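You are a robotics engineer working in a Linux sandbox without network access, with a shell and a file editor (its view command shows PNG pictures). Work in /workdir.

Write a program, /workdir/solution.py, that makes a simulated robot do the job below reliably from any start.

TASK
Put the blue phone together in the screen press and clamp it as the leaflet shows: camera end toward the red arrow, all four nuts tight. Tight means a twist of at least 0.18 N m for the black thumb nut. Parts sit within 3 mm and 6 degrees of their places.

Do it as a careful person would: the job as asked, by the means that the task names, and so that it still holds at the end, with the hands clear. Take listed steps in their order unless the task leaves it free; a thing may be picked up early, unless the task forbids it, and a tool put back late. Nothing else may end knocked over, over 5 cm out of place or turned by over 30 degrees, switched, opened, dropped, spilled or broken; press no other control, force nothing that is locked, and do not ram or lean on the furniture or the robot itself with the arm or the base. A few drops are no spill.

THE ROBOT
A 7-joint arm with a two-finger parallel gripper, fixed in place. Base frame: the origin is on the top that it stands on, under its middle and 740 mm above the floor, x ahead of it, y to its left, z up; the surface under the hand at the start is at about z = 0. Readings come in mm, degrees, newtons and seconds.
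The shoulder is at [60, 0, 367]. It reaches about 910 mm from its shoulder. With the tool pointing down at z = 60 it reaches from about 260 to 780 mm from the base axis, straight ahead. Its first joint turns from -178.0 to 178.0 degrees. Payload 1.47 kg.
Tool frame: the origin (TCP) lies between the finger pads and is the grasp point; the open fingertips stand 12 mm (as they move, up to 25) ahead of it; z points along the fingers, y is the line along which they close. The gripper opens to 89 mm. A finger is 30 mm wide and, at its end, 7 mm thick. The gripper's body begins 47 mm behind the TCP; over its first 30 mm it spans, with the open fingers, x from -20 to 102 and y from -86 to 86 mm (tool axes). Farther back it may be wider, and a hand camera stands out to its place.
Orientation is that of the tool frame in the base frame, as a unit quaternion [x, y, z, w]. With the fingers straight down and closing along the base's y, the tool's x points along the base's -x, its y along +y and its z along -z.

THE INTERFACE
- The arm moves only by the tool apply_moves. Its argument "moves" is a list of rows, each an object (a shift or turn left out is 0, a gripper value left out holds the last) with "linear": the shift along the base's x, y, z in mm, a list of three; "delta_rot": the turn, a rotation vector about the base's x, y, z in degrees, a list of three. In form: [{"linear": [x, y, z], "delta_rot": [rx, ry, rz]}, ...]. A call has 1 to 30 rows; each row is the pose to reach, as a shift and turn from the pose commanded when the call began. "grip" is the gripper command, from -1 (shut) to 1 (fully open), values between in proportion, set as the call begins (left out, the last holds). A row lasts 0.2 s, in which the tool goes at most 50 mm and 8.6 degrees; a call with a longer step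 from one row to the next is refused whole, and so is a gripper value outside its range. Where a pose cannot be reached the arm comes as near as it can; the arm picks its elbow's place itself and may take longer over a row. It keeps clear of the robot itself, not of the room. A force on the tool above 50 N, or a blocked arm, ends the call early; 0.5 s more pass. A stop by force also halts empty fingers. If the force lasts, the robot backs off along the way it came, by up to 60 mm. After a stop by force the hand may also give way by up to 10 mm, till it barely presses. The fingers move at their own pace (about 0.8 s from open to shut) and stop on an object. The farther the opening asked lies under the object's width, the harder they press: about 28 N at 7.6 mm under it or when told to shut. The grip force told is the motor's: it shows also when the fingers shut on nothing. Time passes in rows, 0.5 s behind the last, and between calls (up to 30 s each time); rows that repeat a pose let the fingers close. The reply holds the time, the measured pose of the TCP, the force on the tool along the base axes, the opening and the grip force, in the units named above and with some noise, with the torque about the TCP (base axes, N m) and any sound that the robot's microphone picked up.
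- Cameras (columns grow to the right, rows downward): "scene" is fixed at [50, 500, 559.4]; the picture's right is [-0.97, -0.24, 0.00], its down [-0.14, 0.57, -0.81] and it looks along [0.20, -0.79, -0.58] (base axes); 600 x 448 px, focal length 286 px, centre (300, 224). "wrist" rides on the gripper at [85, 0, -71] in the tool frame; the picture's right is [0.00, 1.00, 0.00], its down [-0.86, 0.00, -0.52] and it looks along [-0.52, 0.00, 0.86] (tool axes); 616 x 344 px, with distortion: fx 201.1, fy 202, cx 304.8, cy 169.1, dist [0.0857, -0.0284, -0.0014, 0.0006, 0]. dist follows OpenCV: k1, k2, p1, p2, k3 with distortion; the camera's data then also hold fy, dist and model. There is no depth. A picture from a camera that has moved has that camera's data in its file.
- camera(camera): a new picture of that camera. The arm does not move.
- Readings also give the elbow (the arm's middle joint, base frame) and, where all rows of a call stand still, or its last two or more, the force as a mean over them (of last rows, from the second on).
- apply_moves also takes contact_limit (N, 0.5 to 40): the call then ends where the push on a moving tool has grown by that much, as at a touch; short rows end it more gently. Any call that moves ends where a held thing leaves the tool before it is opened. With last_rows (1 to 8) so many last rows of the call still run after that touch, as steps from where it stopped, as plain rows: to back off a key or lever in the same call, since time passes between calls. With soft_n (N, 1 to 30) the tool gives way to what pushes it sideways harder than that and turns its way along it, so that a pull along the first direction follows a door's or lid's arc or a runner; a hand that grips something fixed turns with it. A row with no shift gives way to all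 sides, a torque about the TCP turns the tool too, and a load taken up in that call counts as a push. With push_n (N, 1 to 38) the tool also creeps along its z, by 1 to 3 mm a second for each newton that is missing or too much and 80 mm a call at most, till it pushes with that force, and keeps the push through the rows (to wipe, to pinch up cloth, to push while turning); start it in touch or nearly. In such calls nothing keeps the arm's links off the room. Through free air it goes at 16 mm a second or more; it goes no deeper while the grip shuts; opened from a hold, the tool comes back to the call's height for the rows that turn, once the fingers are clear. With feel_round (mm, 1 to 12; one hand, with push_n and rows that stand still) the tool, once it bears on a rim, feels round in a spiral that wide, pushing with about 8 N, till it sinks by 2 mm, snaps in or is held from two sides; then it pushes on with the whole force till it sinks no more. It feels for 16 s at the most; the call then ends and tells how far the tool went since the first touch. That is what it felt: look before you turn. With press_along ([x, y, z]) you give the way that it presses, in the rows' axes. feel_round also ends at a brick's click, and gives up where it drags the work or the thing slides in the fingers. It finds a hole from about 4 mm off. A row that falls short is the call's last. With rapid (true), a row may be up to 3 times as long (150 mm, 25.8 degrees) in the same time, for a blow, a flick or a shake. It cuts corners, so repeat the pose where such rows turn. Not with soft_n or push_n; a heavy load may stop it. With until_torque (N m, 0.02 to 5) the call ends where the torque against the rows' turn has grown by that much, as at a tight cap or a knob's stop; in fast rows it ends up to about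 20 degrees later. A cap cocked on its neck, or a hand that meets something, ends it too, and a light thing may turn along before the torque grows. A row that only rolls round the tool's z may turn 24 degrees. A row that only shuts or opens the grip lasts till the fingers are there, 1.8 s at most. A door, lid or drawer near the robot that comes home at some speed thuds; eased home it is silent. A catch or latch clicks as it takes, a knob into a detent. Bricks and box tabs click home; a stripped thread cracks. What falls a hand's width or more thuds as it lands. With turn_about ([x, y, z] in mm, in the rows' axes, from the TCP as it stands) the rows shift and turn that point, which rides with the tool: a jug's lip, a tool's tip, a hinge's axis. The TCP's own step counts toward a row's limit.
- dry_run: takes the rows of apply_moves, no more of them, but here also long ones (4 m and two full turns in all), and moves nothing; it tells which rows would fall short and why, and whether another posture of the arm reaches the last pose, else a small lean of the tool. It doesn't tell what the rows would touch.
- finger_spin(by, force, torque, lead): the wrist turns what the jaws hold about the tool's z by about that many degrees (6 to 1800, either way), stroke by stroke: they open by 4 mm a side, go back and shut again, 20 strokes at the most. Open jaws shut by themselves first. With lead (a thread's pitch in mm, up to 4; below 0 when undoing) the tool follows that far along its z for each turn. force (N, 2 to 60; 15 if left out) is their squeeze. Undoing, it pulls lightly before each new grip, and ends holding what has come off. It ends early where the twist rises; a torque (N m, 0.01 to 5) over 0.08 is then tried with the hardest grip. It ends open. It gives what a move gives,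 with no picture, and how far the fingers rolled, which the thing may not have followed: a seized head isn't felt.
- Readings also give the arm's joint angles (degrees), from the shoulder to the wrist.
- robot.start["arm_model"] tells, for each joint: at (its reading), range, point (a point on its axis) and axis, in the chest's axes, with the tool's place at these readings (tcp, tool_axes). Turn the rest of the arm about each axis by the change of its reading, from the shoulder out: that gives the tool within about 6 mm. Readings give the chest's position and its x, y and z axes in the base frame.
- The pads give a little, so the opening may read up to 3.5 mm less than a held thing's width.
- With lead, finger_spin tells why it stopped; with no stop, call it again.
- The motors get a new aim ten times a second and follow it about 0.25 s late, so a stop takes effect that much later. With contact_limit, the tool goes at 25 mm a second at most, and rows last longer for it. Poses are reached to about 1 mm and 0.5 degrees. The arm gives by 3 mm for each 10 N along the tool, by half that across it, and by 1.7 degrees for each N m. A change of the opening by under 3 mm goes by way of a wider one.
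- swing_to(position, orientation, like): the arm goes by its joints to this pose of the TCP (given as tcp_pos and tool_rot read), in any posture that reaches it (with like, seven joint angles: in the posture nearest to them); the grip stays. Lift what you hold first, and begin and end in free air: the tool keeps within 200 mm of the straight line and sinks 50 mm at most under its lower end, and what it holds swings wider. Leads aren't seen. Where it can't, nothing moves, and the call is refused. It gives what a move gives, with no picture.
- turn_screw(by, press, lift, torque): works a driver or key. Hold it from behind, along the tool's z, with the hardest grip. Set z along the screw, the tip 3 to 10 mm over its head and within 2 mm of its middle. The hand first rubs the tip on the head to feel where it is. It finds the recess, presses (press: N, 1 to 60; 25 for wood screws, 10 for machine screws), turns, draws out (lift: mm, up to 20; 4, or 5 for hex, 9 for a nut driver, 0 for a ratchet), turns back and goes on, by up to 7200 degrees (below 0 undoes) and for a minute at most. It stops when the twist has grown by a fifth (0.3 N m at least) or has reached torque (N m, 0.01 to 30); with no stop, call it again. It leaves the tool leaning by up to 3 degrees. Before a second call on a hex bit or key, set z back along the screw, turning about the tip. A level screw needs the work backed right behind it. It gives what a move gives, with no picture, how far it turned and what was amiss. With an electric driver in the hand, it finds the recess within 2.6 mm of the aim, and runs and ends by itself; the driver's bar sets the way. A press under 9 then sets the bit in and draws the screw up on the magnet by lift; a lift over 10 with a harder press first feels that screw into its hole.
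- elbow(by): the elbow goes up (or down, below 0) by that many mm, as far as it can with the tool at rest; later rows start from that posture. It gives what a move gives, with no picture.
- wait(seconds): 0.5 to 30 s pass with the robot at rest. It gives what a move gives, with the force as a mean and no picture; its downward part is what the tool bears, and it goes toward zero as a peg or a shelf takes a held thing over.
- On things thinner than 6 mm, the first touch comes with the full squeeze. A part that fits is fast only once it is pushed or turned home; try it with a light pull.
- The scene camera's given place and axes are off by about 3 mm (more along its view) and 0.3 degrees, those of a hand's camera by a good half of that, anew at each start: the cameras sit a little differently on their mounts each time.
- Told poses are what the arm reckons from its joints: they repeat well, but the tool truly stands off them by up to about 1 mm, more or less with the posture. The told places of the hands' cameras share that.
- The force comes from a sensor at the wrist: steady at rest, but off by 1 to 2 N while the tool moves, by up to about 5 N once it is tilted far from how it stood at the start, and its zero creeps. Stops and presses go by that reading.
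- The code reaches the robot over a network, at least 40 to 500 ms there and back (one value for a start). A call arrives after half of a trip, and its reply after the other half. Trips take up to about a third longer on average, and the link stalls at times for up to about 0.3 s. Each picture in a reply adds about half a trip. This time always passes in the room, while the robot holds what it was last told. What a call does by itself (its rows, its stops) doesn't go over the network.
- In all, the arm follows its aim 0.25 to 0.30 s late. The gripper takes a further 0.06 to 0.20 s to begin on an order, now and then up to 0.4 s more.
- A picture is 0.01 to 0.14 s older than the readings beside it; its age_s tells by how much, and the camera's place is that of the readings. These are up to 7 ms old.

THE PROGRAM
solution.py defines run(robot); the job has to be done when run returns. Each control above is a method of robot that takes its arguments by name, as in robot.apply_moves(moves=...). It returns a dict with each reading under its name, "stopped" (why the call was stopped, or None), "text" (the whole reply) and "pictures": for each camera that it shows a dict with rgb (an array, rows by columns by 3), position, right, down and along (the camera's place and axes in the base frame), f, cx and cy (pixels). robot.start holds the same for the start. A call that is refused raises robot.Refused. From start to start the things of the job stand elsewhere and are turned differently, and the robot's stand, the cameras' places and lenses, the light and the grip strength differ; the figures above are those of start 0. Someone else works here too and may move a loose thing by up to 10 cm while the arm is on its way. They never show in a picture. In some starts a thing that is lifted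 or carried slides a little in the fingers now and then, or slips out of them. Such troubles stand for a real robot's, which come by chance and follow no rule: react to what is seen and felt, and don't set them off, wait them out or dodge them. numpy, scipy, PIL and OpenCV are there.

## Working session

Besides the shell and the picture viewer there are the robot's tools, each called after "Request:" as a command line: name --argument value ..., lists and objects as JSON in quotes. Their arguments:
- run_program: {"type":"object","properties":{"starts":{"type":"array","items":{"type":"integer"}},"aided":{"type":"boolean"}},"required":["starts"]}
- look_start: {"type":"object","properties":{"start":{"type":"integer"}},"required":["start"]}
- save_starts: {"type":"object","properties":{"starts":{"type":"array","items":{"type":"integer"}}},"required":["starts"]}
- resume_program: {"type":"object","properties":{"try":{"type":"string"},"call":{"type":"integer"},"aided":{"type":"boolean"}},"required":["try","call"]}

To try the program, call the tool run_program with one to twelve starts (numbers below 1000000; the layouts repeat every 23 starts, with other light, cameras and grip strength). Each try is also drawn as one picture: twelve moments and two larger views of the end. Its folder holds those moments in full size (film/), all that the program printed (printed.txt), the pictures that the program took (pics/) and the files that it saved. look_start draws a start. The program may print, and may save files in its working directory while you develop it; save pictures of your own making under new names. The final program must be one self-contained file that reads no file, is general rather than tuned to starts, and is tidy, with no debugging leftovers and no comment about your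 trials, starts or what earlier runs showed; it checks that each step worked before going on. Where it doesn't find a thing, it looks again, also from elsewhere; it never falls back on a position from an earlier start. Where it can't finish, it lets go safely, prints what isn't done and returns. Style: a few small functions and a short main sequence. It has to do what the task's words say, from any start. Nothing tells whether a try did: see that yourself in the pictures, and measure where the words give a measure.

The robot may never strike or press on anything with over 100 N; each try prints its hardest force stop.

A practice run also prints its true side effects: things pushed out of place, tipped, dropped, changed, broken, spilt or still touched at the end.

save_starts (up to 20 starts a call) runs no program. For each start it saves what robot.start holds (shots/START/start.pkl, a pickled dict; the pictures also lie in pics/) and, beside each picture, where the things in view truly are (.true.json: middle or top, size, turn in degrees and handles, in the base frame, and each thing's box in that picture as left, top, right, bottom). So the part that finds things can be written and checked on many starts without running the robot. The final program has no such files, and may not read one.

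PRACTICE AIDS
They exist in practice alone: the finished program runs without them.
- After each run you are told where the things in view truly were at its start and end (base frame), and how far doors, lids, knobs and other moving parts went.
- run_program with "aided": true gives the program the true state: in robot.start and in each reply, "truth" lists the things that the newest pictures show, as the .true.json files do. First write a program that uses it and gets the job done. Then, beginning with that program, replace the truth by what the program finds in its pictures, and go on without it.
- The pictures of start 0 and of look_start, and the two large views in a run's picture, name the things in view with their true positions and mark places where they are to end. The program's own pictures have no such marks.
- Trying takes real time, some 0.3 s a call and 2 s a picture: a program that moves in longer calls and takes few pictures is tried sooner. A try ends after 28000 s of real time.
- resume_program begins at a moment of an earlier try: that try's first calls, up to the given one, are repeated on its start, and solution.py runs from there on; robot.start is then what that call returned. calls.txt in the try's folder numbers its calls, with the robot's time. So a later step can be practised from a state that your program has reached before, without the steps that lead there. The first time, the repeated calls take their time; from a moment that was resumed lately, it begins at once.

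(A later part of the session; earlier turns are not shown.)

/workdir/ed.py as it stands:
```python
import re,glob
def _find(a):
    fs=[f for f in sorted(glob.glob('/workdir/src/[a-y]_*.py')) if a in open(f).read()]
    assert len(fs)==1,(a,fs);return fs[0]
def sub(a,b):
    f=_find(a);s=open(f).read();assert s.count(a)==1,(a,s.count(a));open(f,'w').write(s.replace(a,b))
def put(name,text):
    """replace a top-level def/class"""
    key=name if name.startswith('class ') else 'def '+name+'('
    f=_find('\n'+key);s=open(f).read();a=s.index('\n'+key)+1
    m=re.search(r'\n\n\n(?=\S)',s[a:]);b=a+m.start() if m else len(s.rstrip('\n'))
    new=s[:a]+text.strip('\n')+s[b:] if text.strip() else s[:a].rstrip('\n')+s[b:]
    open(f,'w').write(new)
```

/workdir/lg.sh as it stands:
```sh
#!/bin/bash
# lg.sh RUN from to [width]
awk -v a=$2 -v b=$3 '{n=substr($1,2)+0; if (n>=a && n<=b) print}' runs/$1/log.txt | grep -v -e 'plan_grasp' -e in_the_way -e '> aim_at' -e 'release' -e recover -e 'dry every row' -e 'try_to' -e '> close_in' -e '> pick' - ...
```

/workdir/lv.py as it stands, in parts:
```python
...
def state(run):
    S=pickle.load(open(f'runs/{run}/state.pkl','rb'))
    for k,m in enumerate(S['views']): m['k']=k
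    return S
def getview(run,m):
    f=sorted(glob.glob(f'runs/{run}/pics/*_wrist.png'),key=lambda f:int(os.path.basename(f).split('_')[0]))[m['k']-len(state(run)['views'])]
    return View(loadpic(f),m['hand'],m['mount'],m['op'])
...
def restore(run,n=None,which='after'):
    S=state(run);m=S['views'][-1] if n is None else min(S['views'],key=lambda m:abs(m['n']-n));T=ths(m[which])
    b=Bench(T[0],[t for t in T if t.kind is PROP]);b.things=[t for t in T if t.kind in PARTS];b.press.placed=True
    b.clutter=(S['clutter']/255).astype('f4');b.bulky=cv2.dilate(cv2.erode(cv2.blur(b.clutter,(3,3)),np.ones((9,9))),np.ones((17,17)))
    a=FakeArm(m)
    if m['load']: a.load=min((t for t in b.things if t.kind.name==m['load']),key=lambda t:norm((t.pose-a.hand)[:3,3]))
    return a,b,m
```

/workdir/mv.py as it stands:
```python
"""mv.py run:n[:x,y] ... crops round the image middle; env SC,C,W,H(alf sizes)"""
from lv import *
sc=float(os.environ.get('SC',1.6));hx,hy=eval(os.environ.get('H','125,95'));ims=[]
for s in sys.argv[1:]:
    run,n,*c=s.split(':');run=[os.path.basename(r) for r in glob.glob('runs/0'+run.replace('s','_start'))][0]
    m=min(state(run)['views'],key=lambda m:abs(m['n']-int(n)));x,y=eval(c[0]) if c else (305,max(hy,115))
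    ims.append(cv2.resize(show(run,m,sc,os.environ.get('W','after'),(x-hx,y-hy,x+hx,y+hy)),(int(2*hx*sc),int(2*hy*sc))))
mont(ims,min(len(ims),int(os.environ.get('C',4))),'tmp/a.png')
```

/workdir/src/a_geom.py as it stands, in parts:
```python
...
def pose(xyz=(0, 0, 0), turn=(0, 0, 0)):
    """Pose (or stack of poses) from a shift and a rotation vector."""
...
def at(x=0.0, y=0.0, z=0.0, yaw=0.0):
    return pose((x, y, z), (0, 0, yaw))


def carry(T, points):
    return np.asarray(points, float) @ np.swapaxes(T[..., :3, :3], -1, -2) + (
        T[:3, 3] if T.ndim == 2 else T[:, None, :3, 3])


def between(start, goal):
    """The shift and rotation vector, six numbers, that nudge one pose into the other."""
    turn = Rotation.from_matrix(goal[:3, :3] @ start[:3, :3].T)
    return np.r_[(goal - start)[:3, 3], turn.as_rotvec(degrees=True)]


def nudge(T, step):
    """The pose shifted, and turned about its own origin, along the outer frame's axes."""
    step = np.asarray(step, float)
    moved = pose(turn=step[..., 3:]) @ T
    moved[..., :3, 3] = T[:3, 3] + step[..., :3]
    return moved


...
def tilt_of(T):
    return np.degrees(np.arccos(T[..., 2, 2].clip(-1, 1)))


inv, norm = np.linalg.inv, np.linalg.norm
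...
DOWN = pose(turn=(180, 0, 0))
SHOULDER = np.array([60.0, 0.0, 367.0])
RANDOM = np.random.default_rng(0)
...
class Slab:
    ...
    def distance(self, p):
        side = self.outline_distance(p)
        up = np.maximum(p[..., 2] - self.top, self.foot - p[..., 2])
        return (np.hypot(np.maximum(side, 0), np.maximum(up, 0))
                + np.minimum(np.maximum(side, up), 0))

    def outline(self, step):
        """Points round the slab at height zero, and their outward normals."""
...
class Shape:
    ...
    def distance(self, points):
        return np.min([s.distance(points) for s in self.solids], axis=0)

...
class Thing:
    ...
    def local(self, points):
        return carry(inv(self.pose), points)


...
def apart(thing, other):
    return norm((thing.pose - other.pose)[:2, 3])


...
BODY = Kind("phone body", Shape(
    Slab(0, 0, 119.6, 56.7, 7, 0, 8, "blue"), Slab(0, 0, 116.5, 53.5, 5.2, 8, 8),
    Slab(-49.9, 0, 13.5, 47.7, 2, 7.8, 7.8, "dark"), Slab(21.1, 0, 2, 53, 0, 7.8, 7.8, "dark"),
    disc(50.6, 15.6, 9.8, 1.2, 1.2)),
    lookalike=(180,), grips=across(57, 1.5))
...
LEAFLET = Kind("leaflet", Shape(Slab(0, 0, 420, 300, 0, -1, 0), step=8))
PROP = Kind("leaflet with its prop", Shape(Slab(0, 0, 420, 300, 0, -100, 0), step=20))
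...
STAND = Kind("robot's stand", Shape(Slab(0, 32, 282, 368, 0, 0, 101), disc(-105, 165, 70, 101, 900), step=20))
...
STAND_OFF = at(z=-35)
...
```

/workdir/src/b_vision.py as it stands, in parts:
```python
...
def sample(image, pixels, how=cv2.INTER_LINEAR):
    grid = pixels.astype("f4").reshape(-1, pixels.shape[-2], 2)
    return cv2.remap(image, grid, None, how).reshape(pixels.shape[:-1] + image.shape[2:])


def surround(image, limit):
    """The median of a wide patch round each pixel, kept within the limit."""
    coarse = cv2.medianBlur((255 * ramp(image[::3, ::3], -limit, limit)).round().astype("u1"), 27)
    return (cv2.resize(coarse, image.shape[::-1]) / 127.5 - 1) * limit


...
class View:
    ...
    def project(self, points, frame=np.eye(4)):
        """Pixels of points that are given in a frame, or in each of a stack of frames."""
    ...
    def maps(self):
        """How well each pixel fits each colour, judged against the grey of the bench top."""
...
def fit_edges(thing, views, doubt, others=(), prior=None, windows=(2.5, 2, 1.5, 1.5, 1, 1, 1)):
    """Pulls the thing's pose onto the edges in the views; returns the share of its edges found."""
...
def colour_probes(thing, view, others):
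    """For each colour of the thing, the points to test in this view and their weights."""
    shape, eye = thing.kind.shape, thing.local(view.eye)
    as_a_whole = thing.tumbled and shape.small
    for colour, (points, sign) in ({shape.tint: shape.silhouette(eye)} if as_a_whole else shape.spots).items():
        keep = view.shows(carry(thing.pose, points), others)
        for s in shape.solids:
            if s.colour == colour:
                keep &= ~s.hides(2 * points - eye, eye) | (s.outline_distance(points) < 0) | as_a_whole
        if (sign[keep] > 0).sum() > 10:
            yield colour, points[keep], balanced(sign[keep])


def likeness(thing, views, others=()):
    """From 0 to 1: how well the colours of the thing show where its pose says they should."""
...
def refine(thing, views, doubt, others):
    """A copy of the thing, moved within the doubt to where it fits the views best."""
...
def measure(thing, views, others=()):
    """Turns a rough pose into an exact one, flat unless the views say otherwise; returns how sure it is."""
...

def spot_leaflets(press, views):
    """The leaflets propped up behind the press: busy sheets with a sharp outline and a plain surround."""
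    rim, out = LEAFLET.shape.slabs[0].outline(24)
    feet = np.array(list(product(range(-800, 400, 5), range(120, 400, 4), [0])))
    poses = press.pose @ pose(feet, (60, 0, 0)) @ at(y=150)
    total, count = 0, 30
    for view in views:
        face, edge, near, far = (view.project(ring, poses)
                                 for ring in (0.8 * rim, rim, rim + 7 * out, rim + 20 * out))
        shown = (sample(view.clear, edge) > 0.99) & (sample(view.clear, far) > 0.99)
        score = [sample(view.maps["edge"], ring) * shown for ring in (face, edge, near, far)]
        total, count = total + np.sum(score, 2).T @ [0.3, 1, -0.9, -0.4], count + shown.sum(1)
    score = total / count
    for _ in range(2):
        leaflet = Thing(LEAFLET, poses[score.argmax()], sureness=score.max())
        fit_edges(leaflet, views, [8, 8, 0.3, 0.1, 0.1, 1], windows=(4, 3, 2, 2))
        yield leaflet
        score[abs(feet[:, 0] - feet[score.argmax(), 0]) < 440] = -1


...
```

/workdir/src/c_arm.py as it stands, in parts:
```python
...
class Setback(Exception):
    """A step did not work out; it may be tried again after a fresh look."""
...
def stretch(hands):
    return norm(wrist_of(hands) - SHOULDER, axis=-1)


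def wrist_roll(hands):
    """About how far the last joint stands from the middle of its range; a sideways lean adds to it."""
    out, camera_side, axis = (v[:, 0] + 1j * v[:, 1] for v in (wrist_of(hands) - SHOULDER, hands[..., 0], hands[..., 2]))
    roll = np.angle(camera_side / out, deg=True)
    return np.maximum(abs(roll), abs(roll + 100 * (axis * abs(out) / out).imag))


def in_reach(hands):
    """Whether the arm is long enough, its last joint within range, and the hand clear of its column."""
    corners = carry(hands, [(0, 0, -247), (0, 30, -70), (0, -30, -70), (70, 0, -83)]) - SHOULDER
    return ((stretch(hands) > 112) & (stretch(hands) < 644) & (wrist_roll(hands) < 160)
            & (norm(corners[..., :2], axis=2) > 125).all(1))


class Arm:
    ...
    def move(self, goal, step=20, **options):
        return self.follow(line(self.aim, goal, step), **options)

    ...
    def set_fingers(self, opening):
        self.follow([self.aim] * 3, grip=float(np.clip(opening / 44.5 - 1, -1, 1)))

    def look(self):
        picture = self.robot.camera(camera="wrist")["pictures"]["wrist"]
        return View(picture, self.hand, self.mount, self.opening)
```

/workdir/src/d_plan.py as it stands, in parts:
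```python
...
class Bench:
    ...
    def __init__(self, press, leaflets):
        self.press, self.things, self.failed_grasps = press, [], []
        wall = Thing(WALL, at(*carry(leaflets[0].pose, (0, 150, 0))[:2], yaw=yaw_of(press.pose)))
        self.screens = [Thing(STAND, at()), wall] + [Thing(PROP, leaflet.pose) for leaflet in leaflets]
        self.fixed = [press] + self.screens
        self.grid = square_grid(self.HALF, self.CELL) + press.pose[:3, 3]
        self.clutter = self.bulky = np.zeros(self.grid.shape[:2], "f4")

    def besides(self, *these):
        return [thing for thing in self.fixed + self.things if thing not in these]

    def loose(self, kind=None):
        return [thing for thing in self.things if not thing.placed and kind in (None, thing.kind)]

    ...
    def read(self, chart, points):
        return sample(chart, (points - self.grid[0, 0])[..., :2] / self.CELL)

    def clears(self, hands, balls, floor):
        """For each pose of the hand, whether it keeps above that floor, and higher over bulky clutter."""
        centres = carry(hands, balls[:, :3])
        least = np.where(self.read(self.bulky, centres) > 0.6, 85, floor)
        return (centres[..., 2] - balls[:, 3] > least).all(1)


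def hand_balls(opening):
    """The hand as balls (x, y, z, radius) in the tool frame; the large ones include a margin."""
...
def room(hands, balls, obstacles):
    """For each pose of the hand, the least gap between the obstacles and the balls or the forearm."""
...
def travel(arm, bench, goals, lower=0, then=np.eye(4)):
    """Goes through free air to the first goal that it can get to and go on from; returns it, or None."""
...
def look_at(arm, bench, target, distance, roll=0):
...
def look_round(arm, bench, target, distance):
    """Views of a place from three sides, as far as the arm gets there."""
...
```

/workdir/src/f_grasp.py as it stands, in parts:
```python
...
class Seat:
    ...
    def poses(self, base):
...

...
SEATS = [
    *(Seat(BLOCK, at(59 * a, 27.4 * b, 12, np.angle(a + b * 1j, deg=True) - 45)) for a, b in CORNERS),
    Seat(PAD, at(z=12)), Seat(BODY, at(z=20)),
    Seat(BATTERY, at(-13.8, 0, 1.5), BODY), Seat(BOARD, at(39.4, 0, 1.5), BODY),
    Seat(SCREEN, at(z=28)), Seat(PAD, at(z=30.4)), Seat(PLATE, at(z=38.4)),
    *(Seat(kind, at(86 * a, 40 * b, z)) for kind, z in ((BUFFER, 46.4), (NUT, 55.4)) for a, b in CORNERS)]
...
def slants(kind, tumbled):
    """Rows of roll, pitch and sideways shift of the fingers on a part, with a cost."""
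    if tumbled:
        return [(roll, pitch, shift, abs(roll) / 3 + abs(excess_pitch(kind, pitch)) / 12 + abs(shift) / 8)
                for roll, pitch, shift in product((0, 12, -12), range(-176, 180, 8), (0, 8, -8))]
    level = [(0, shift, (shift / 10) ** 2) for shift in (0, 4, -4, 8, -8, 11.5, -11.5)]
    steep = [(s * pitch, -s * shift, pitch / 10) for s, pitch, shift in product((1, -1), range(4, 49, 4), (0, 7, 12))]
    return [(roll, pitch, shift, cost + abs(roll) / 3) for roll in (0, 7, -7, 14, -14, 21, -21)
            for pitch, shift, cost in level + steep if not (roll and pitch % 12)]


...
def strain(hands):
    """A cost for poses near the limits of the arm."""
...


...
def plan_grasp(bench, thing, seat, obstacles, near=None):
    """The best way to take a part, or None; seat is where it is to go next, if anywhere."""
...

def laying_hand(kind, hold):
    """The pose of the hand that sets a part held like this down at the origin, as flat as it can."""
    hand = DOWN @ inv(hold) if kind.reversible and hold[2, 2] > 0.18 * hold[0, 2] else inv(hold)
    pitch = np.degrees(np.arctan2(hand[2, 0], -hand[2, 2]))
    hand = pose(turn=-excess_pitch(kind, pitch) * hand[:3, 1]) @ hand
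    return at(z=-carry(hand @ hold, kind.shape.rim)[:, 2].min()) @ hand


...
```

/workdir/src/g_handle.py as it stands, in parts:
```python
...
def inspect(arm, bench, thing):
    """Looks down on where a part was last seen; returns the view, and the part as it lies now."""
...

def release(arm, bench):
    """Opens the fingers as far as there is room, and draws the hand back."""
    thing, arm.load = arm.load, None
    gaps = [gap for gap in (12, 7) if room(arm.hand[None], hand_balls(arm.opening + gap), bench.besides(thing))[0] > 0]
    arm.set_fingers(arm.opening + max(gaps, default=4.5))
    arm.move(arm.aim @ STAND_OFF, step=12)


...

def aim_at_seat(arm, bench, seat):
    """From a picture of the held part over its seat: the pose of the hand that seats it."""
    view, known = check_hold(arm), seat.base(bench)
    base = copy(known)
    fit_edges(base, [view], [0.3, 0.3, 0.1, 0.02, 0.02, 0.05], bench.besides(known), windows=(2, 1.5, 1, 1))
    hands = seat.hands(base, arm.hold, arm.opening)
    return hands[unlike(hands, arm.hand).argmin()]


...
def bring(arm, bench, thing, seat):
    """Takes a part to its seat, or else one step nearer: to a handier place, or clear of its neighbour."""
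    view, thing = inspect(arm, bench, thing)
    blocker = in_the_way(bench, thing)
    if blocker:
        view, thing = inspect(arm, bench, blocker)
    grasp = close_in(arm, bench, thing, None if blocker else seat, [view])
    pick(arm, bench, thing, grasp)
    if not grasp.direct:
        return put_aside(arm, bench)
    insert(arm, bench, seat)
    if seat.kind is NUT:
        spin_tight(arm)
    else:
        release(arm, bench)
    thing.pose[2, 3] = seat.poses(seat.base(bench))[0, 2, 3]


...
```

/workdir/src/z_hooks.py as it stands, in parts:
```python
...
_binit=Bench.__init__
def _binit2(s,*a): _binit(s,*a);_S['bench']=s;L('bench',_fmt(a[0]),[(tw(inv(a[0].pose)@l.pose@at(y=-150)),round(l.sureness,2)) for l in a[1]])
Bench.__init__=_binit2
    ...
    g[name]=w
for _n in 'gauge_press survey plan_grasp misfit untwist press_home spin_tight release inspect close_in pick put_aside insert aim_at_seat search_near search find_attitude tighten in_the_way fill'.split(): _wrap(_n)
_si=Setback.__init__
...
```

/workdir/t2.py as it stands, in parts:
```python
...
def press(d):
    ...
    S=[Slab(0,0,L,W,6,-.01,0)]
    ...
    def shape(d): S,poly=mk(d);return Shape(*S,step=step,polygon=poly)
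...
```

View /workdir/tmp/a.png

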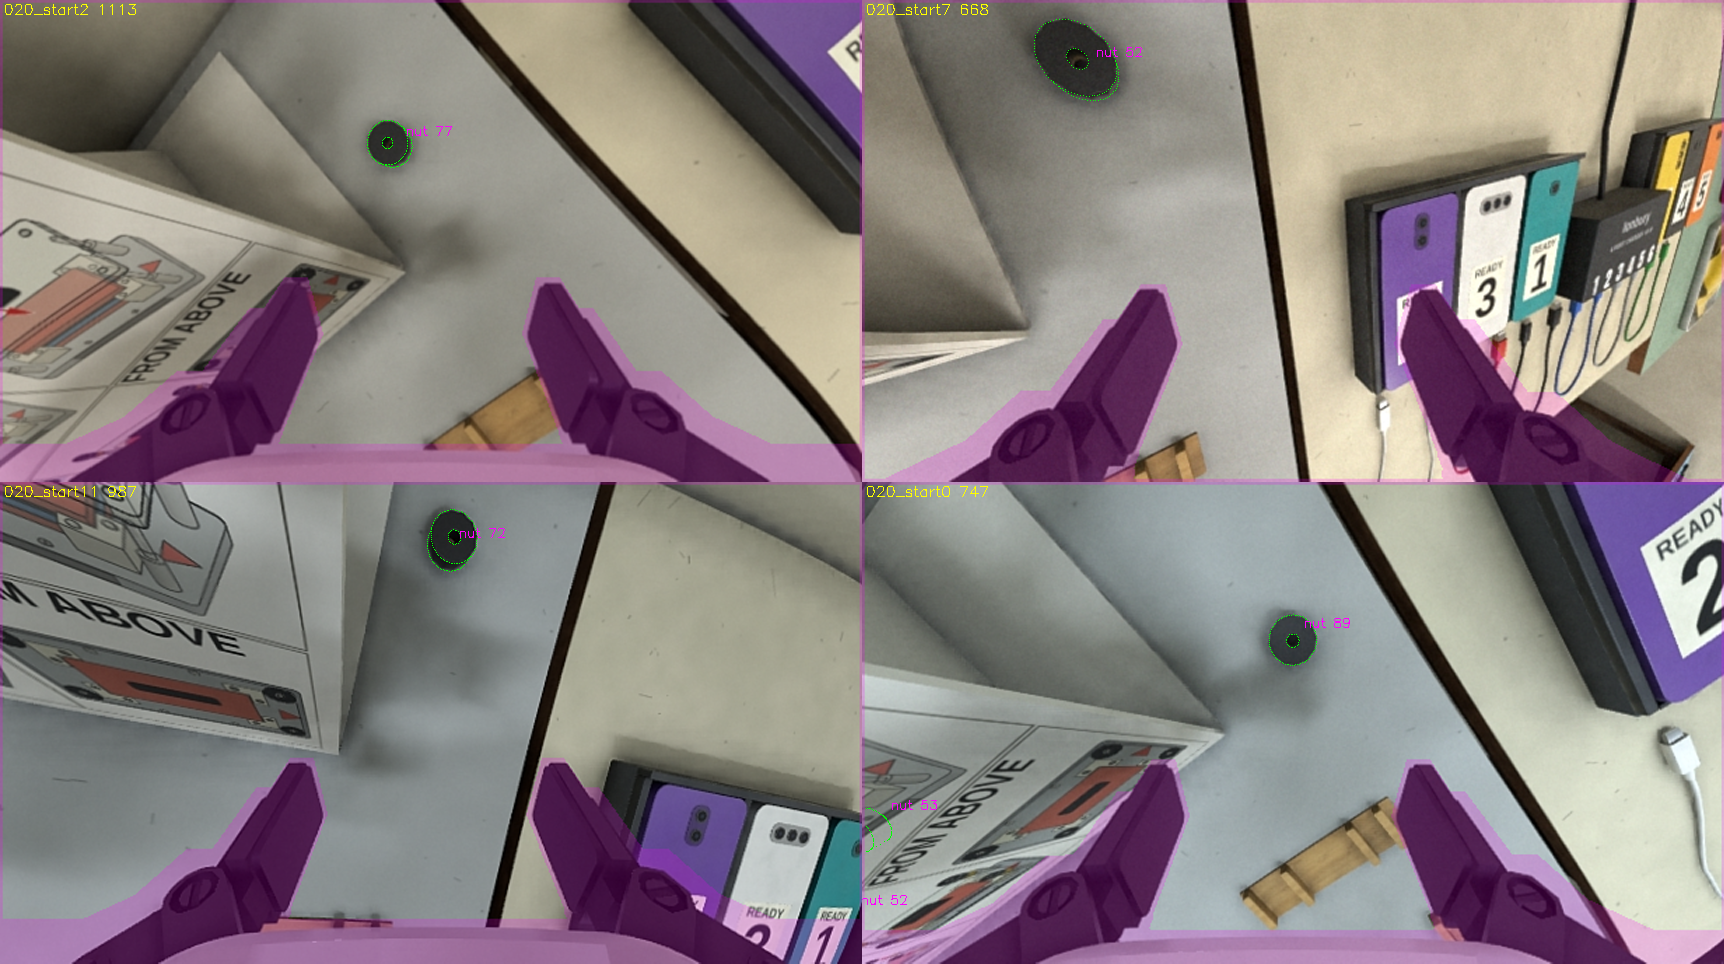

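```bash
cd /workdir && cp -r src src_v20 && python3 - <<'E'
from ed import *
sub("range(4, 49, 4)","range(4, 57, 4)")
E
cat > t19.py <<'E'
from lv import *
for run,n,xy in (('020_start2',1113,(504,-662)),('020_start7',668,(858,-12)),('020_start11',987,(617,-600)),('020_start0',747,(875,-159))):
    a,b,m=restore(run,n);t=min(b.things,key=lambda t:norm(t.pose[:2,3]-xy))
    lf=min(b.screens[2:],key=lambda l:apart(l,t));print(run,b.press.local(t.pose[:3,3]).round(),'r',norm((t.pose[:3,3]-SHOULDER)[:2]).round())
    for s in (0,20,40,60,80,100,130):
        mv=Thing(PROP,lf.pose@at(-s));t0=time.time();g=plan_grasp(b,t,None,b.besides(t,lf)+[mv])
        if g: print('  ',s,'cost %.1f elev %.0f roll %.0f room %.1f st %.0f wr %.0f'%(g.cost,tilt_of(g.hand)-90,np.degrees(np.arcsin(g.hand[2,1])),room(np.array([g.hand,g.hand@STAND_OFF]),hand_balls(g.opening),[mv]).min(),stretch(g.hand),wrist_roll(g.hand[None])[0]),'%.1fs'%(time.time()-t0))
        else: print('  ',s,None,'%.1fs'%(time.time()-t0))
E
python3 t19.py
```

```text
020_start2 [257. 314.  -0.] r 797.0
   0 None 0.5s
   20 cost 12.6 elev 42 roll -7 room 4.9 st 638 wr 106 0.5s
   40 cost 8.2 elev 62 roll -0 room 7.7 st 633 wr 53 0.2s
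   60 cost 7.5 elev 66 roll -0 room 10.3 st 634 wr 7 0.2s
   80 cost 7.5 elev 66 roll -0 room 27.0 st 634 wr 7 0.2s
   100 cost 7.5 elev 66 roll -0 room 30.0 st 634 wr 7 0.2s
   130 cost 7.5 elev 66 roll -0 room 30.0 st 634 wr 7 0.2s
020_start7 [261. 358.  -0.] r 799.0
   0 None 0.4s
   20 cost 9.9 elev 50 roll -0 room 4.9 st 643 wr 106 0.3s
   40 cost 8.5 elev 58 roll -0 room 12.0 st 635 wr 66 0.3s
   60 cost 8.0 elev 66 roll -0 room 6.4 st 635 wr 2 0.2s
   80 cost 8.0 elev 66 roll -0 room 24.9 st 635 wr 2 0.2s
   100 cost 8.0 elev 66 roll -0 room 30.0 st 635 wr 2 0.2s
   130 cost 8.0 elev 66 roll -0 room 30.0 st 635 wr 2 0.2s
020_start11 [247. 375.  -0.] r 819.0
   0 None 0.3s
   20 None 0.2s
   40 cost 15.9 elev 42 roll 7 room 3.1 st 643 wr 119 0.3s
   60 cost 11.1 elev 46 roll 0 room 11.8 st 636 wr 80 0.2s
   80 cost 10.9 elev 54 roll 0 room 13.4 st 635 wr 39 0.2s
   100 cost 10.9 elev 54 roll 0 room 30.0 st 635 wr 39 0.2s
   130 cost 10.9 elev 54 roll 0 room 30.0 st 635 wr 39 0.2s
020_start0 [276. 266.  -0.] r 830.0
   0 cost 10.0 elev 50 roll -0 room 3.0 st 636 wr 26 0.2s
   20 cost 9.4 elev 50 roll -0 room 11.1 st 636 wr 26 0.1s
   40 cost 9.2 elev 50 roll -0 room 19.2 st 634 wr 9 0.1s
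   60 cost 9.2 elev 50 roll -0 room 29.8 st 634 wr 9 0.1s
   80 cost 9.2 elev 50 roll -0 room 29.8 st 634 wr 9 0.1s
   100 cost 9.2 elev 50 roll -0 room 29.8 st 634 wr 9 0.1s
   130 cost 9.2 elev 50 roll -0 room 29.8 st 634 wr 9 0.1s
```

```bash
cd /workdir && python3 - <<'E'
from ed import *
put('spot_leaflets','''
def fit_leaflet(poses, views):
    """The exact pose near the likeliest of these: a leaflet is busy, with a sharp outline and a plain surround."""
    rim, out = LEAFLET.shape.slabs[0].outline(24)
    total, count = 0, 30
    for view in views:
        face, edge, near, far = (view.project(ring, poses)
                                 for ring in (0.8 * rim, rim, rim + 7 * out, rim + 20 * out))
        shown = (sample(view.clear, edge) > 0.99) & (sample(view.clear, far) > 0.99)
        score = [sample(view.maps["edge"], ring) * shown for ring in (face, edge, near, far)]
        total, count = total + np.sum(score, 2).T @ [0.3, 1, -0.9, -0.4], count + shown.sum(1)
    leaflet = Thing(LEAFLET, poses[(total / count).argmax()])
    fit_edges(leaflet, views, [8, 8, 0.3, 0.1, 0.1, 1], windows=(4, 3, 2, 2))
    return leaflet.pose


def spot_leaflets(press, views):
    """The two leaflets that are propped up behind the press."""
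    feet = np.array(list(product(range(-800, 400, 5), range(120, 400, 4), [0])))
    for _ in range(2):
        leaflet = Thing(PROP, fit_leaflet(press.pose @ pose(feet, (60, 0, 0)) @ at(y=150), views))
        yield leaflet
        feet = feet[abs(feet[:, 0] - press.local(leaflet.pose[:3, 3])[0]) > 440]
''')
sub("""        self.screens = [Thing(STAND, at()), wall] + [Thing(PROP, leaflet.pose) for leaflet in leaflets]
""","""        self.screens = [Thing(STAND, at()), wall] + leaflets
        self.homes = {leaflet: leaflet.pose[:3, 3] for leaflet in leaflets}
""")
sub('''def laying_hand(kind, hold):''','''def leaflet_shift(bench, thing, leaflet):
    """How far the leaflet has to slide along its own width to leave room for taking a part."""
    way, others = -np.sign(leaflet.local(thing.pose[:3, 3])[0]), bench.besides(leaflet, *bench.loose())
    for shift, spare in ((0, 4), (40, 20), (60, 25), (80, 25), (110, 25)):
        if plan_grasp(bench, thing, None, others + [Thing(PROP, leaflet.pose @ at(way * (shift - spare)))]):
            return way * shift
    return 0


def laying_hand(kind, hold):''')
sub('''def aim_at_seat(arm, bench, seat):''','''def slide_leaflet(arm, bench, leaflet, shift):
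    """Pushes a leaflet sideways by its edge with the shut fingers, and looks where it stands then."""
    way = np.sign(shift)
    push = [*leaflet.pose[:3, 0] * (shift + 22 * way), 0, 0, 0]
    starts = np.array([leaflet.pose @ pose((-247 * way, y, 0), (lean, slant, 0)) @ DOWN @ at(z=-8, yaw=roll)
                       for slant, y, lean, roll in product((0, -20, 20), (0, -50), (-25, -5, -40), (0, 180))])
    good = True
    for hands in (starts, pose(push[:3]) @ starts):
        good &= in_reach(hands) & (strain(hands) < 0.5) & bench.clears(hands, hand_balls(0), 40)
        good &= room(hands, hand_balls(0), bench.besides(leaflet)) > 10
    good &= room(starts, hand_balls(0), [leaflet]) > 12
    arm.set_fingers(0)
    start = travel(arm, bench, starts[good][:6])
    if start is None:
        raise Setback("the leaflet's edge is out of reach")
    arm.move(nudge(start, push), step=4, contact_limit=10)
    gone = between(start, arm.hand)[:3] - 22 * way * leaflet.pose[:3, 0]
    arm.move(nudge(start, [*gone, 0, 0, 0]), step=10)
    arm.move(arm.aim @ at(z=-60))
    leaflet.pose = pose(gone) @ leaflet.pose
    nearby = nudge(leaflet.pose, RANDOM.normal(size=(6000, 6)) * [12, 12, 0, 0, 0, 3])
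    leaflet.pose = fit_leaflet(nearby, look_round(arm, bench, carry(leaflet.pose, (0, -150, 0)), 380) or [arm.look()])


def make_room(arm, bench, thing):
    """Slides a leaflet aside if it keeps the hand from the part; returns whether it had to."""
    leaflet = min(bench.homes, key=lambda other: apart(thing, other))
    shift = leaflet_shift(bench, thing, leaflet) if apart(thing, leaflet) < 350 else 0
    if shift and abs(shift - leaflet.local(bench.homes[leaflet])[0]) < 130:
        slide_leaflet(arm, bench, leaflet, shift)
        return True
    return False


def put_leaflets_back(arm, bench):
    for (leaflet, home), _ in product(bench.homes.items(), range(3)):
        with suppress(Setback):
            if abs(leaflet.local(home)[0]) > 12:
                slide_leaflet(arm, bench, leaflet, leaflet.local(home)[0])
    if any(norm(leaflet.local(home)) > 40 for leaflet, home in bench.homes.items()):
        print("Not done: put the leaflet back.")


def aim_at_seat(arm, bench, seat):''')
sub('''    view, thing = inspect(arm, bench, thing)
    blocker =''','''    view, thing = inspect(arm, bench, thing)
    if make_room(arm, bench, thing):
        view, thing = inspect(arm, bench, thing)
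    blocker =''')
sub('''            release(arm, bench)
        look_at(arm, bench, bench.press.pose[:3, 3], 320)''','''            release(arm, bench)
        put_leaflets_back(arm, bench)
        look_at(arm, bench, bench.press.pose[:3, 3], 320)''')
E
sed -i "s/'gauge_press survey /'slide_leaflet leaflet_shift gauge_press survey /" src/z_hooks.py
sed -i "s/,round(l.sureness,2))/)/" src/z_hooks.py
cat > t19.py <<'E'
from lv import *
for run in ('020_start2','020_start7','020_start11','020_start0','020_start3','020_start5'):
  a,b,m=restore(run,None);leaflet=min(b.homes,key=lambda l:apart(l,b.press))
  for shift in (-80,80):
    way = np.sign(shift)
    push = [*leaflet.pose[:3, 0] * (shift + 22 * way), 0, 0, 0]
    P=list(product((0, -20, 20), (0, -50), (-25, -5, -40), (0, 180)))
    starts = np.array([leaflet.pose @ pose((-247 * way, y, 0), (lean, slant, 0)) @ DOWN @ at(z=-8, yaw=roll) for slant, y, lean, roll in P])
    good = True
    for hands in (starts, pose(push[:3]) @ starts):
        good &= in_reach(hands) & (strain(hands) < 0.5) & b.clears(hands, hand_balls(0), 40)
        good &= room(hands, hand_balls(0), b.besides(leaflet)) > 10
    r=room(starts, hand_balls(0), [leaflet]);good&=r>12
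    B=hand_balls(0);B=B[B[:,3]>15]
    r2=room(pose(leaflet.pose[:3,0]*22*way)@starts,B,[leaflet])
    print(run,shift,good.sum(),[(P[k],round(r[k]),round(r2[k]),round(wrist_roll(starts)[k]),round(stretch(starts[k])),round(tilt_of(starts[k])-90)) for k in np.flatnonzero(good)[:3]])
    leaflet.pose=leaflet.pose@at(shift)
E
python3 t19.py
```

```text
020_start2 -80 6 [((0, 0, -5, 0), 21, 27, 53, 633, 35), ((0, -50, -5, 0), 21, 27, 56, 632, 35), ((-20, 0, -25, 0), 17, 12, 46, 594, 52)]
020_start2 80 22 [((0, 0, -25, 0), 21, 17, 77, 262, 55), ((0, 0, -5, 0), 21, 27, 84, 252, 35), ((0, 0, -40, 0), 21, 9, 78, 303, 70)]
020_start7 -80 10 [((0, 0, -25, 0), 21, 17, 35, 606, 55), ((0, 0, -5, 0), 21, 27, 39, 584, 35), ((0, 0, -40, 0), 21, 9, 38, 636, 70)]
020_start7 80 20 [((0, 0, -25, 0), 21, 17, 92, 316, 55), ((0, 0, -25, 180), 21, 17, 89, 316, 55), ((0, 0, -5, 0), 21, 27, 91, 305, 35)]
020_start11 -80 8 [((0, 0, -25, 0), 21, 17, 32, 630, 55), ((0, 0, -5, 0), 21, 27, 44, 610, 35), ((0, -50, -25, 0), 21, 17, 30, 622, 55)]
020_start11 80 21 [((0, 0, -25, 0), 21, 17, 86, 303, 55), ((0, 0, -25, 180), 21, 17, 99, 303, 55), ((0, 0, -5, 0), 21, 27, 88, 293, 35)]
020_start0 -80 4 [((-20, 0, -25, 0), 17, 12, 50, 638, 51), ((-20, 0, -5, 0), 19, 21, 50, 620, 33), ((-20, -50, -25, 0), 17, 12, 48, 631, 51)]
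020_start0 80 22 [((0, 0, -25, 0), 21, 17, 78, 328, 55), ((0, 0, -5, 0), 21, 27, 82, 312, 35), ((0, 0, -40, 0), 21, 9, 79, 371, 70)]
020_start3 -80 24 [((0, 0, -25, 0), 21, 17, 70, 320, 55), ((0, 0, -25, 180), 21, 17, 130, 320, 55), ((0, 0, -5, 0), 21, 27, 74, 302, 35)]
020_start3 80 18 [((0, 0, -25, 180), 21, 17, 41, 487, 55), ((0, 0, -5, 180), 21, 27, 38, 464, 35), ((0, 0, -40, 180), 21, 9, 44, 520, 70)]
020_start5 -80 4 [((-20, 0, -25, 0), 17, 12, 50, 636, 52), ((-20, 0, -5, 0), 19, 21, 50, 618, 33), ((-20, -50, -25, 0), 17, 12, 48, 629, 52)]
020_start5 80 22 [((0, 0, -25, 0), 21, 17, 78, 326, 55), ((0, 0, -5, 0), 21, 27, 82, 310, 35), ((0, 0, -40, 0), 21, 9, 79, 369, 70)]
```

```bash
cd /workdir && ./lg.sh 020_start3 345 385 170; ./lg.sh 020_start2 560 612 150 | grep -v '  mv\| mv '; W=before SC=3 H=70,55 python3 mv.py 20s3:358 20s3:362 20s3:365 20s2:583 20s0:335 20s0:345 20s7:340 20s5:440
```

```text
[345] look (418.0,-78.9,136.6 y172.4 t147.1)
[345] < close_in {hand=(398.2,6.5,30.8 y-97.2 t164.0) width=46 opening=58 direct=True cost=0.07} battery(391.5,6.5,7.7 y-97.2 t16.0)s0.76
[346] mv 11 {'cl': 4} 638.0 [398.3,7.3,30.9] F [0.3,-0.8,0.7] op 58.1 0.1 j57 7 93 
[347] mv 3 {'grip': -0.19} 639.8 [397.9,6.5,31.2] F [0.8,-0.7,1.5] op 45.9 25.4 j57 7 92 
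[348] mv 3 {'cl': 12} 641.1 [398.3,6.4,44.5] F [0.1,-0.6,0.1] op 45.9 25.0 j57 6 93 
[348] < pick None battery(391.4,6.5,21.1 y-97.2 t16.4)s0.76
[350] mv 12 {} 644.6 [240.1,158.8,78.0] F [0.3,-0.8,0.2] op 45.9 25.4 j57 3 128 
[351] mv 1 {'cl': 6} 645.9 [239.9,159.3,63.7] F [0.2,-0.7,0.0] op 45.9 25.5 j57 1 129 
[352] look (240.5,72.9,135.7 y-179.9 t148.6)
[352] hold (-0.1,0.0,24.3 y0.0 t180.0) change [ 0.9 0. 0. 0. 0. -0. ]
[352] true [240.0,158.0,41.0] -90.0 1 [39.0,44.0] mine (239.7,158.6,39.3 y-90.1 t0.4)
[352] < aim_at_seat (240.5,159.8,51.8 y-90.2 t180.0)
[353] mv 1 {'cl': 6} 647.2 [240.6,159.3,60.3] F [0.1,-0.9,0.0] op 45.9 25.6 j57 1 129 
[354] mv 5 {'cl': 3} 648.9 [240.1,159.6,51.7] F [0.2,-0.5,0.2] op 45.9 25.6 j57 1 129 
[355] mv 2 {} 650.0 [240.2,159.7,51.6] F [0.1,-0.6,0.2] op 45.9 25.3 j57 2 129 
[356] mv 3 {'grip': 0.3} 651.7 [240.3,159.7,51.6] F [0.2,-0.7,0.5] op 58.1 0.0 j57 2 129 
[357] mv 3 {} 653.0 [240.5,159.9,87.1] F [0.0,-0.5,0.5] op 58.1 0.1 j57 3 128 
[358] look (240.9,73.5,159.1 y-179.9 t148.6)
[360] mv 14 {} 657.6 [198.7,193.2,105.5] F [0.4,-0.6,0.3] op 58.1 0.0 j57 -25 122 
[362] look (255.6,157.7,195.8 y-127.6 t162.0)
[362] < misfit 3.68 battery(240.6,158.5,30.6 y-89.3 t17.0)s0.50
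[364] mv 7 {} 662.5 [202.5,223.7,117.4] F [0.0,-0.6,0.1] op 88.8 0.2 j57 -10 124 
[365] look (253.5,174.2,204.5 y-144.3 t158.8)
[365] ! inspect Lost('the battery is gone')
[365] > search_near battery [239.5 160.1 33.3] 
[367] mv 28 {} 669.6 [257.3,228.8,159.2] F [0.3,-0.7,0.3] op 88.8 0.1 j57 21 -74 
[368] look (254.4,298.0,247.7 y9.9 t160.2)
[370] mv 29 {} 676.7 [101.4,138.7,159.9] F [0.0,-0.4,0.2] op 88.8 0.0 j57 20 104 
[371] elbow 0 {'by': 200} 678.0 [101.3,138.3,159.5] F [0.1,-0.4,0.0] op 88.8 0.0 j57 8 114 
[372] look (166.1,114.2,248.1 y-134.9 t156.8)
[374] mv 15 {} 682.4 [287.6,142.9,161.6] F [-0.1,-0.6,0.4] op 88.8 0.1 j57 -20 65 
[375] look (362.0,143.2,245.8 y-99.6 t156.6)
[377] mv 20 {} 688.1 [286.9,182.7,117.9] F [0.4,-0.8,0.4] op 88.8 0.1 j57 23 -77 
[378] look (293.5,250.6,207.3 y-0.2 t161.1)
[380] mv 11 {} 691.7 [221.9,148.0,115.7] F [0.1,-0.8,0.5] op 88.8 0.0 j57 -5 -102 
[381] elbow 0 {'by': 200} 692.9 [222.0,148.0,115.8] F [0.4,-0.8,0.4] op 88.8 0.0 j57 6 -110 
[382] look (178.1,198.4,206.2 y45.9 t162.1)
[384] mv 12 {} 696.8 [288.2,46.8,124.5] F [0.0,-0.8,0.4] op 88.8 0.0 j57 -5 -93 
[385] look (282.4,122.5,207.5 y12.5 t155.7)
[385] > find_attitude battery [242.5 181.1 32. ] [ ] [press(240.0,145.3,-0.0 y-89.9 t0.0)s0.00 stand(0.0,0.0,0.0 y0.0 t0.0)s0.00 leaflets(624.3,133.8,0.0 y-86.3 t0.0)s0.0
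[385] < find_attitude battery(238.9,181.7,20.8 y178.7 t15.3)s0.24
[564] look (188.8,-475.9,159.0 y-179.8 t148.8)
[568] look (189.9,-390.6,196.6 y173.5 t163.0)
[568] < misfit 4.16 battery(188.9,-391.8,31.8 y-88.0 t16.8)s0.56
[571] look (189.2,-390.7,207.3 y-177.1 t163.2)
[571] < inspect [ battery(187.5,-390.2,33.7 y-87.8 t9.9)s0.56] battery(187.5,-390.2,33.7 y-87.8 t9.9)s0.56
[575] look (195.1,-452.0,176.7 y-178.4 t158.0)
[579] look (209.2,-500.7,136.0 y-178.4 t128.7)
[579] < close_in {hand=(192.1,-386.7,62.7 y-92.3 t157.9) width=46 opening=58 direct=True cost=1.03} battery(190.7,-391.6,34.9 y-92.3 t22.1)s0.56
[583] ! pick Setback('the fingers missed the battery')
[584] look (191.2,-505.4,130.4 y179.0 t126.9)
[588] look (194.3,-394.6,210.6 y153.8 t163.5)
[588] < misfit 2.75 battery(188.7,-391.6,28.0 y-88.1 t10.0)s0.56
[591] look (189.5,-390.9,203.4 y135.3 t163.5)
[591] < inspect [ battery(189.9,-390.3,30.0 y-90.3 t10.2)s0.55] battery(189.9,-390.3,30.0 y-90.3 t10.2)s0.55
[595] look (286.3,-401.3,143.5 y-90.1 t139.4)
[599] look (201.2,-487.1,159.7 y-178.7 t150.3)
[603] look (277.1,-394.2,154.1 y-90.2 t148.6)
[603] < close_in {hand=(191.6,-392.7,46.7 y-0.1 t180.0) width=62 opening=74 direct=True cost=2.59} battery(191.6,-392.7,25.5 y-90.1 t0.0)s0.55
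[607] ! pick Setback('the fingers missed the battery')
[608] look (276.5,-394.4,154.0 y-90.2 t148.8)
[612] look (194.6,-394.7,200.6 y-90.1 t162.1)
[612] < misfit 2.21 battery(190.7,-391.1,24.9 y-89.1 t11.0)s0.61
[612] > press_home  
```

View /workdir/tmp/a.png

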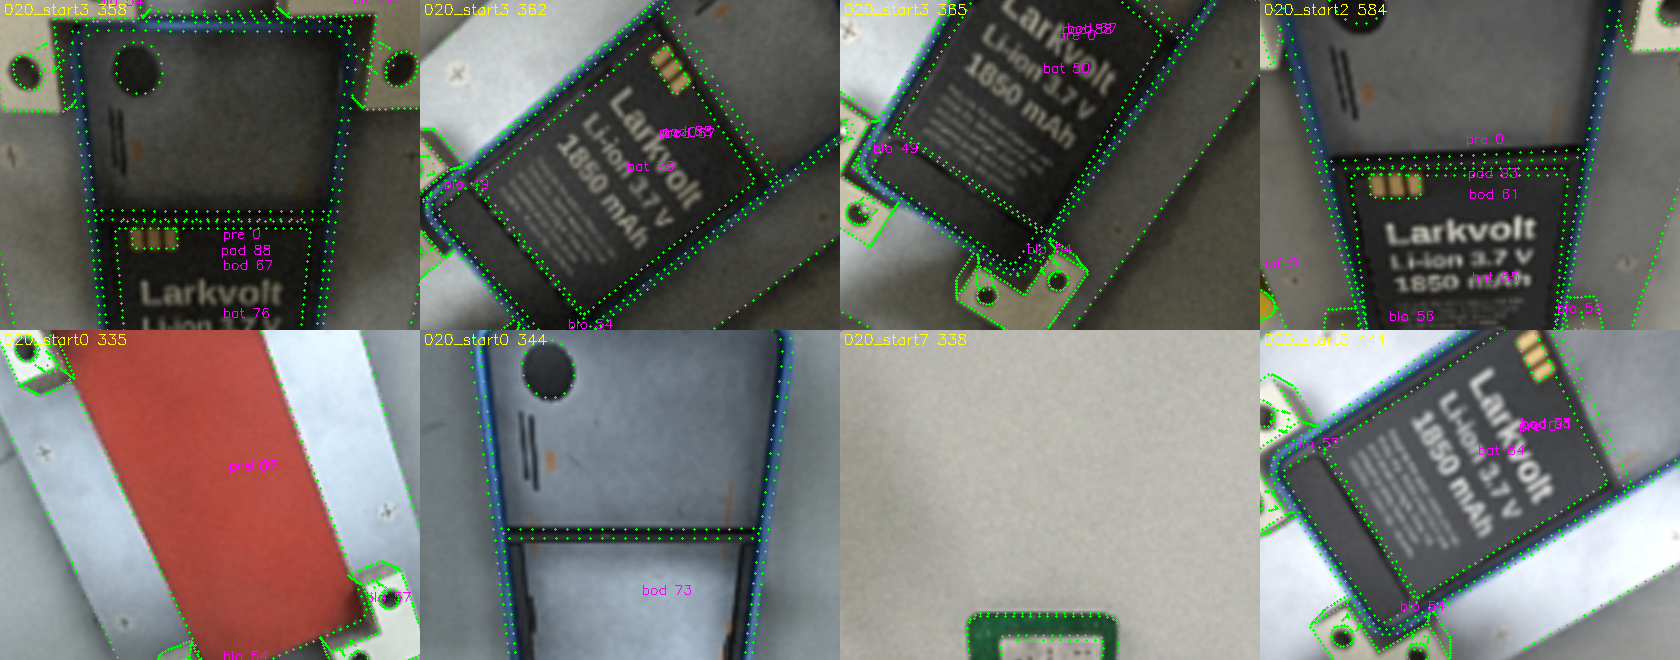

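```bash
cd /workdir && grep -h "< misfit.*\(battery\|board\)" runs/020_*/log.txt /dev/null -H | sed 's/runs\/020_//; s/\/log.txt//; s/cpu.*//' ; cat > t19.py <<'E'
from lv import *
import re
for f in sorted(glob.glob('runs/020_*/log.txt')):
    run=f.split('/')[1];V=state(run)['views']
    for n,kn in re.findall(r'\[(\d+)\] < misfit \S+ (battery|board|body)',open(f).read()):
        k=[m['n'] for m in V].index(int(n));vs=[getview(run,m) for m in V[k-1:k+1]];a,b,m=restore(run,int(n))
        body=[t for t in b.things if t.kind is BODY][0];body.placed=True
        for seat in SEATS[6:8]:
            if kn!='body' and kn not in seat.kind.name: continue
            oth=[t for t in b.besides() if t.kind is not seat.kind];P=seat.poses(body)[0];out=[]
            for d in ((at(),at(6),at(y=6),at(yaw=180)) if kn!='body' else (at(),)):
                g=refine(Thing(seat.kind,P@d),vs,(1.2,1.2,.3,.1,.1,1.5),oth);out.append('s%.2f l%.2f d%.1f'%(g.sureness,likeness(g,vs,oth),norm(between(P@d,g.pose)[:2])))
            print(run[4:],n,kn,seat.kind.name,' | '.join(out))
E
python3 t19.py
```

```text
start0:[389] < misfit 0.16 battery(482.0,-142.0,21.8 y-45.1 t0.0)s0.60 
start0:[450] < misfit 0.33 board(519.7,-178.5,21.6 y-44.1 t0.0)s0.63 
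start11:[461] < misfit 3.83 battery(238.2,-341.5,31.1 y-88.0 t15.9)s0.67 
start11:[477] < misfit 3.07 battery(238.1,-341.6,29.1 y-88.2 t12.0)s0.65 
start11:[493] < misfit 2.35 battery(240.2,-340.9,27.1 y-90.5 t9.4)s0.63 
start11:[538] < misfit 0.26 board(239.3,-395.3,21.5 y-89.6 t0.0)s0.64 
start2:[568] < misfit 4.16 battery(188.9,-391.8,31.8 y-88.0 t16.8)s0.56 
start2:[588] < misfit 2.75 battery(188.7,-391.6,28.0 y-88.1 t10.0)s0.56 
start2:[612] < misfit 2.21 battery(190.7,-391.1,24.9 y-89.1 t11.0)s0.61 
start2:[671] < misfit 0.47 board(190.3,-442.8,21.5 y-89.1 t0.0)s0.67 
start3:[362] < misfit 3.68 battery(240.6,158.5,30.6 y-89.3 t17.0)s0.50 
start5:[441] < misfit 1.82 battery(481.5,-141.4,24.8 y-43.6 t9.1)s0.54 
start7:[305] < misfit 0.27 battery(412.1,-71.5,20.8 y-45.7 t0.0)s0.57 
start7:[356] < misfit 0.16 board(449.1,-109.3,21.3 y-45.9 t0.0)s0.68 
start0 360 body battery s0.14 l0.03 d0.8
start0 360 body main board s0.14 l0.08 d0.9
start0 389 battery battery s0.55 l0.36 d0.3 | s0.56 l0.38 d5.8 | s0.50 l0.33 d5.1 | s0.20 l0.05 d0.3
start0 450 board main board s0.62 l0.55 d0.8 | s0.45 l0.37 d2.9 | s0.58 l0.54 d5.2 | s0.21 l0.09 d0.7
start11 333 body battery s0.14 l0.03 d2.4
start11 333 body main board s0.18 l0.09 d1.1
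start11 461 battery battery s0.50 l0.32 d1.5 | s0.42 l0.21 d3.9 | s0.45 l0.26 d5.8 | s0.24 l0.07 d1.9
start11 477 battery battery s0.52 l0.29 d1.7 | s0.49 l0.35 d5.6 | s0.28 l0.11 d2.5 | s0.22 l0.06 d2.0
start11 493 battery battery s0.52 l0.33 d1.2 | s0.44 l0.35 d5.9 | s0.41 l0.29 d5.0 | s0.22 l0.07 d2.2
start11 538 board main board s0.62 l0.51 d0.6 | s0.41 l0.33 d2.5 | s0.61 l0.51 d6.1 | s0.22 l0.08 d0.5
start2 494 body battery s0.15 l0.03 d0.4
start2 494 body main board s0.18 l0.08 d1.2
start2 568 battery battery s0.49 l0.30 d0.3 | s0.45 l0.33 d5.2 | s0.45 l0.26 d5.5 | s0.17 l0.04 d0.3
start2 588 battery battery s0.45 l0.27 d0.5 | s0.39 l0.24 d3.4 | s0.23 l0.10 d1.4 | s0.15 l0.03 d0.5
start2 612 battery battery s0.51 l0.35 d0.3 | s0.48 l0.41 d5.7 | s0.30 l0.16 d1.2 | s0.20 l0.06 d0.3
start2 671 board main board s0.67 l0.76 d1.2 | s0.57 l0.67 d6.1 | s0.50 l0.49 d2.5 | s0.31 l0.22 d1.1
start3 331 body battery s0.13 l0.03 d0.4
start3 331 body main board s0.15 l0.06 d0.4
start3 362 battery battery s0.40 l0.23 d0.4 | s0.36 l0.29 d4.5 | s0.27 l0.15 d1.3 | s0.16 l0.04 d0.4
start5 374 body battery s0.14 l0.03 d0.5
start5 374 body main board s0.16 l0.08 d0.7
start5 441 battery battery s0.50 l0.33 d0.2 | s0.47 l0.33 d5.5 | s0.38 l0.25 d4.5 | s0.16 l0.04 d0.2
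start7 280 body battery s0.15 l0.03 d0.3
start7 280 body main board s0.17 l0.09 d0.6
start7 305 battery battery s0.51 l0.32 d0.7 | s0.49 l0.40 d4.4 | s0.45 l0.27 d5.6 | s0.20 l0.05 d0.5
start7 356 board main board s0.67 l0.73 d0.4 | s0.64 l0.70 d5.4 | s0.58 l0.68 d4.6 | s0.29 l0.20 d0.8
```

```bash
cd /workdir && python3 - <<'E'
from ed import *
sub('''        if (sign[keep] > 0).sum() > 10:
''','''        for body in (other for other in others if other.kind is BODY and colour == "dark"):     # it is dark inside
            keep &= (sign > 0) | (BODY.shape.distance(body.local(carry(thing.pose, points))) > 8)
        if (sign[keep] > 0).sum() > 10:
''')
E
cat > t20.py <<'E'
from lv import *
import re
for f in sorted(glob.glob('runs/020_*/log.txt')):
    run=f.split('/')[1];V=state(run)['views']
    for n,kn in re.findall(r'\[(\d+)\] < misfit \S+ (battery|body)',open(f).read()):
        k=[m['n'] for m in V].index(int(n));vs=[getview(run,m) for m in V[k-1:k+1]];a,b,m=restore(run,int(n))
        body=[t for t in b.things if t.kind is BODY][0];body.placed=True
        seat=SEATS[6]
        oth=[t for t in b.besides() if t.kind is not seat.kind];P=seat.poses(body)[0];out=[]
        for d in ((at(),at(yaw=180)) if kn!='body' else (at(),)):
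            g=refine(Thing(seat.kind,P@d),vs,(1.2,1.2,.3,.1,.1,1.5),oth);out.append('s%.2f l%.2f d%.1f'%(g.sureness,likeness(g,vs,oth),norm(between(P@d,g.pose)[:2])))
        g=Thing(seat.kind,P);measure(g,vs,oth)
        print(run[4:],n,kn,' | '.join(out),'free s%.2f'%g.sureness,between(P,g.pose).round(1))
E
python3 t20.py
```

```text
start0 360 body s0.24 l0.09 d0.8 free s0.26 [  0.6  -0.5  -0.3   0.   -0.  179.9]
start0 389 battery s0.83 l0.82 d0.3 | s0.34 l0.15 d0.3 free s0.83 [-0.3 -0.1  0.3  0.  -0.  -0.5]
start11 333 body s0.29 l0.11 d0.2 free s0.30 [  0.   -0.1   0.2   0.   -0.  179.8]
start11 461 battery s0.81 l0.83 d1.5 | s0.33 l0.15 d1.5 free s0.83 [ 0.3  1.7  0.3 -0.  -0.  -0.2]
start11 477 battery s0.88 l0.81 d1.7 | s0.36 l0.15 d1.7 free s0.88 [-0.1  1.8 -0.  -0.  -0.  -0. ]
start11 493 battery s0.82 l0.83 d1.2 | s0.33 l0.15 d1.2 free s0.82 [-0.   1.3  0.2 -0.  -0.   0.2]
start2 494 body s0.28 l0.11 d0.4 free s0.28 [  0.1  -0.3  -0.1  -0.    0.  179.7]
start2 568 battery s0.80 l0.82 d0.3 | s0.33 l0.15 d0.3 free s0.81 [ 0.2  0.2  0.1 -0.   0.  -0.5]
start2 588 battery s0.77 l0.80 d0.5 | s0.32 l0.15 d0.5 free s0.78 [-0.2  0.4  0.4 -0.   0.  -0.6]
start2 612 battery s0.77 l0.80 d0.2 | s0.32 l0.15 d0.3 free s0.79 [-0.2  0.1  0.5  0.  -0.  -1. ]
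start3 331 body s0.21 l0.07 d0.3 free s0.21 [ 0.1 -0.3  0.3 -0.   0.  -0.1]
start3 362 battery s0.75 l0.81 d0.4 | s0.31 l0.15 d0.4 free s0.75 [ 0.4  0.2  0.2 -0.  -0.  -0.7]
start5 374 body s0.27 l0.11 d0.4 free s0.28 [  0.1   0.    0.4   0.   -0.  179.9]
start5 441 battery s0.77 l0.79 d0.2 | s0.32 l0.14 d0.2 free s0.77 [-0.1 -0.2  0.2  0.   0.  -0. ]
start7 280 body s0.28 l0.11 d0.3 free s0.29 [ 2.4 -2.3 -0.4 -0.  -0.  -0.2]
start7 305 battery s0.83 l0.84 d0.6 | s0.34 l0.15 d0.5 free s0.84 [ 0.5 -0.3 -0.3 -0.  -0.  -0.5]
```

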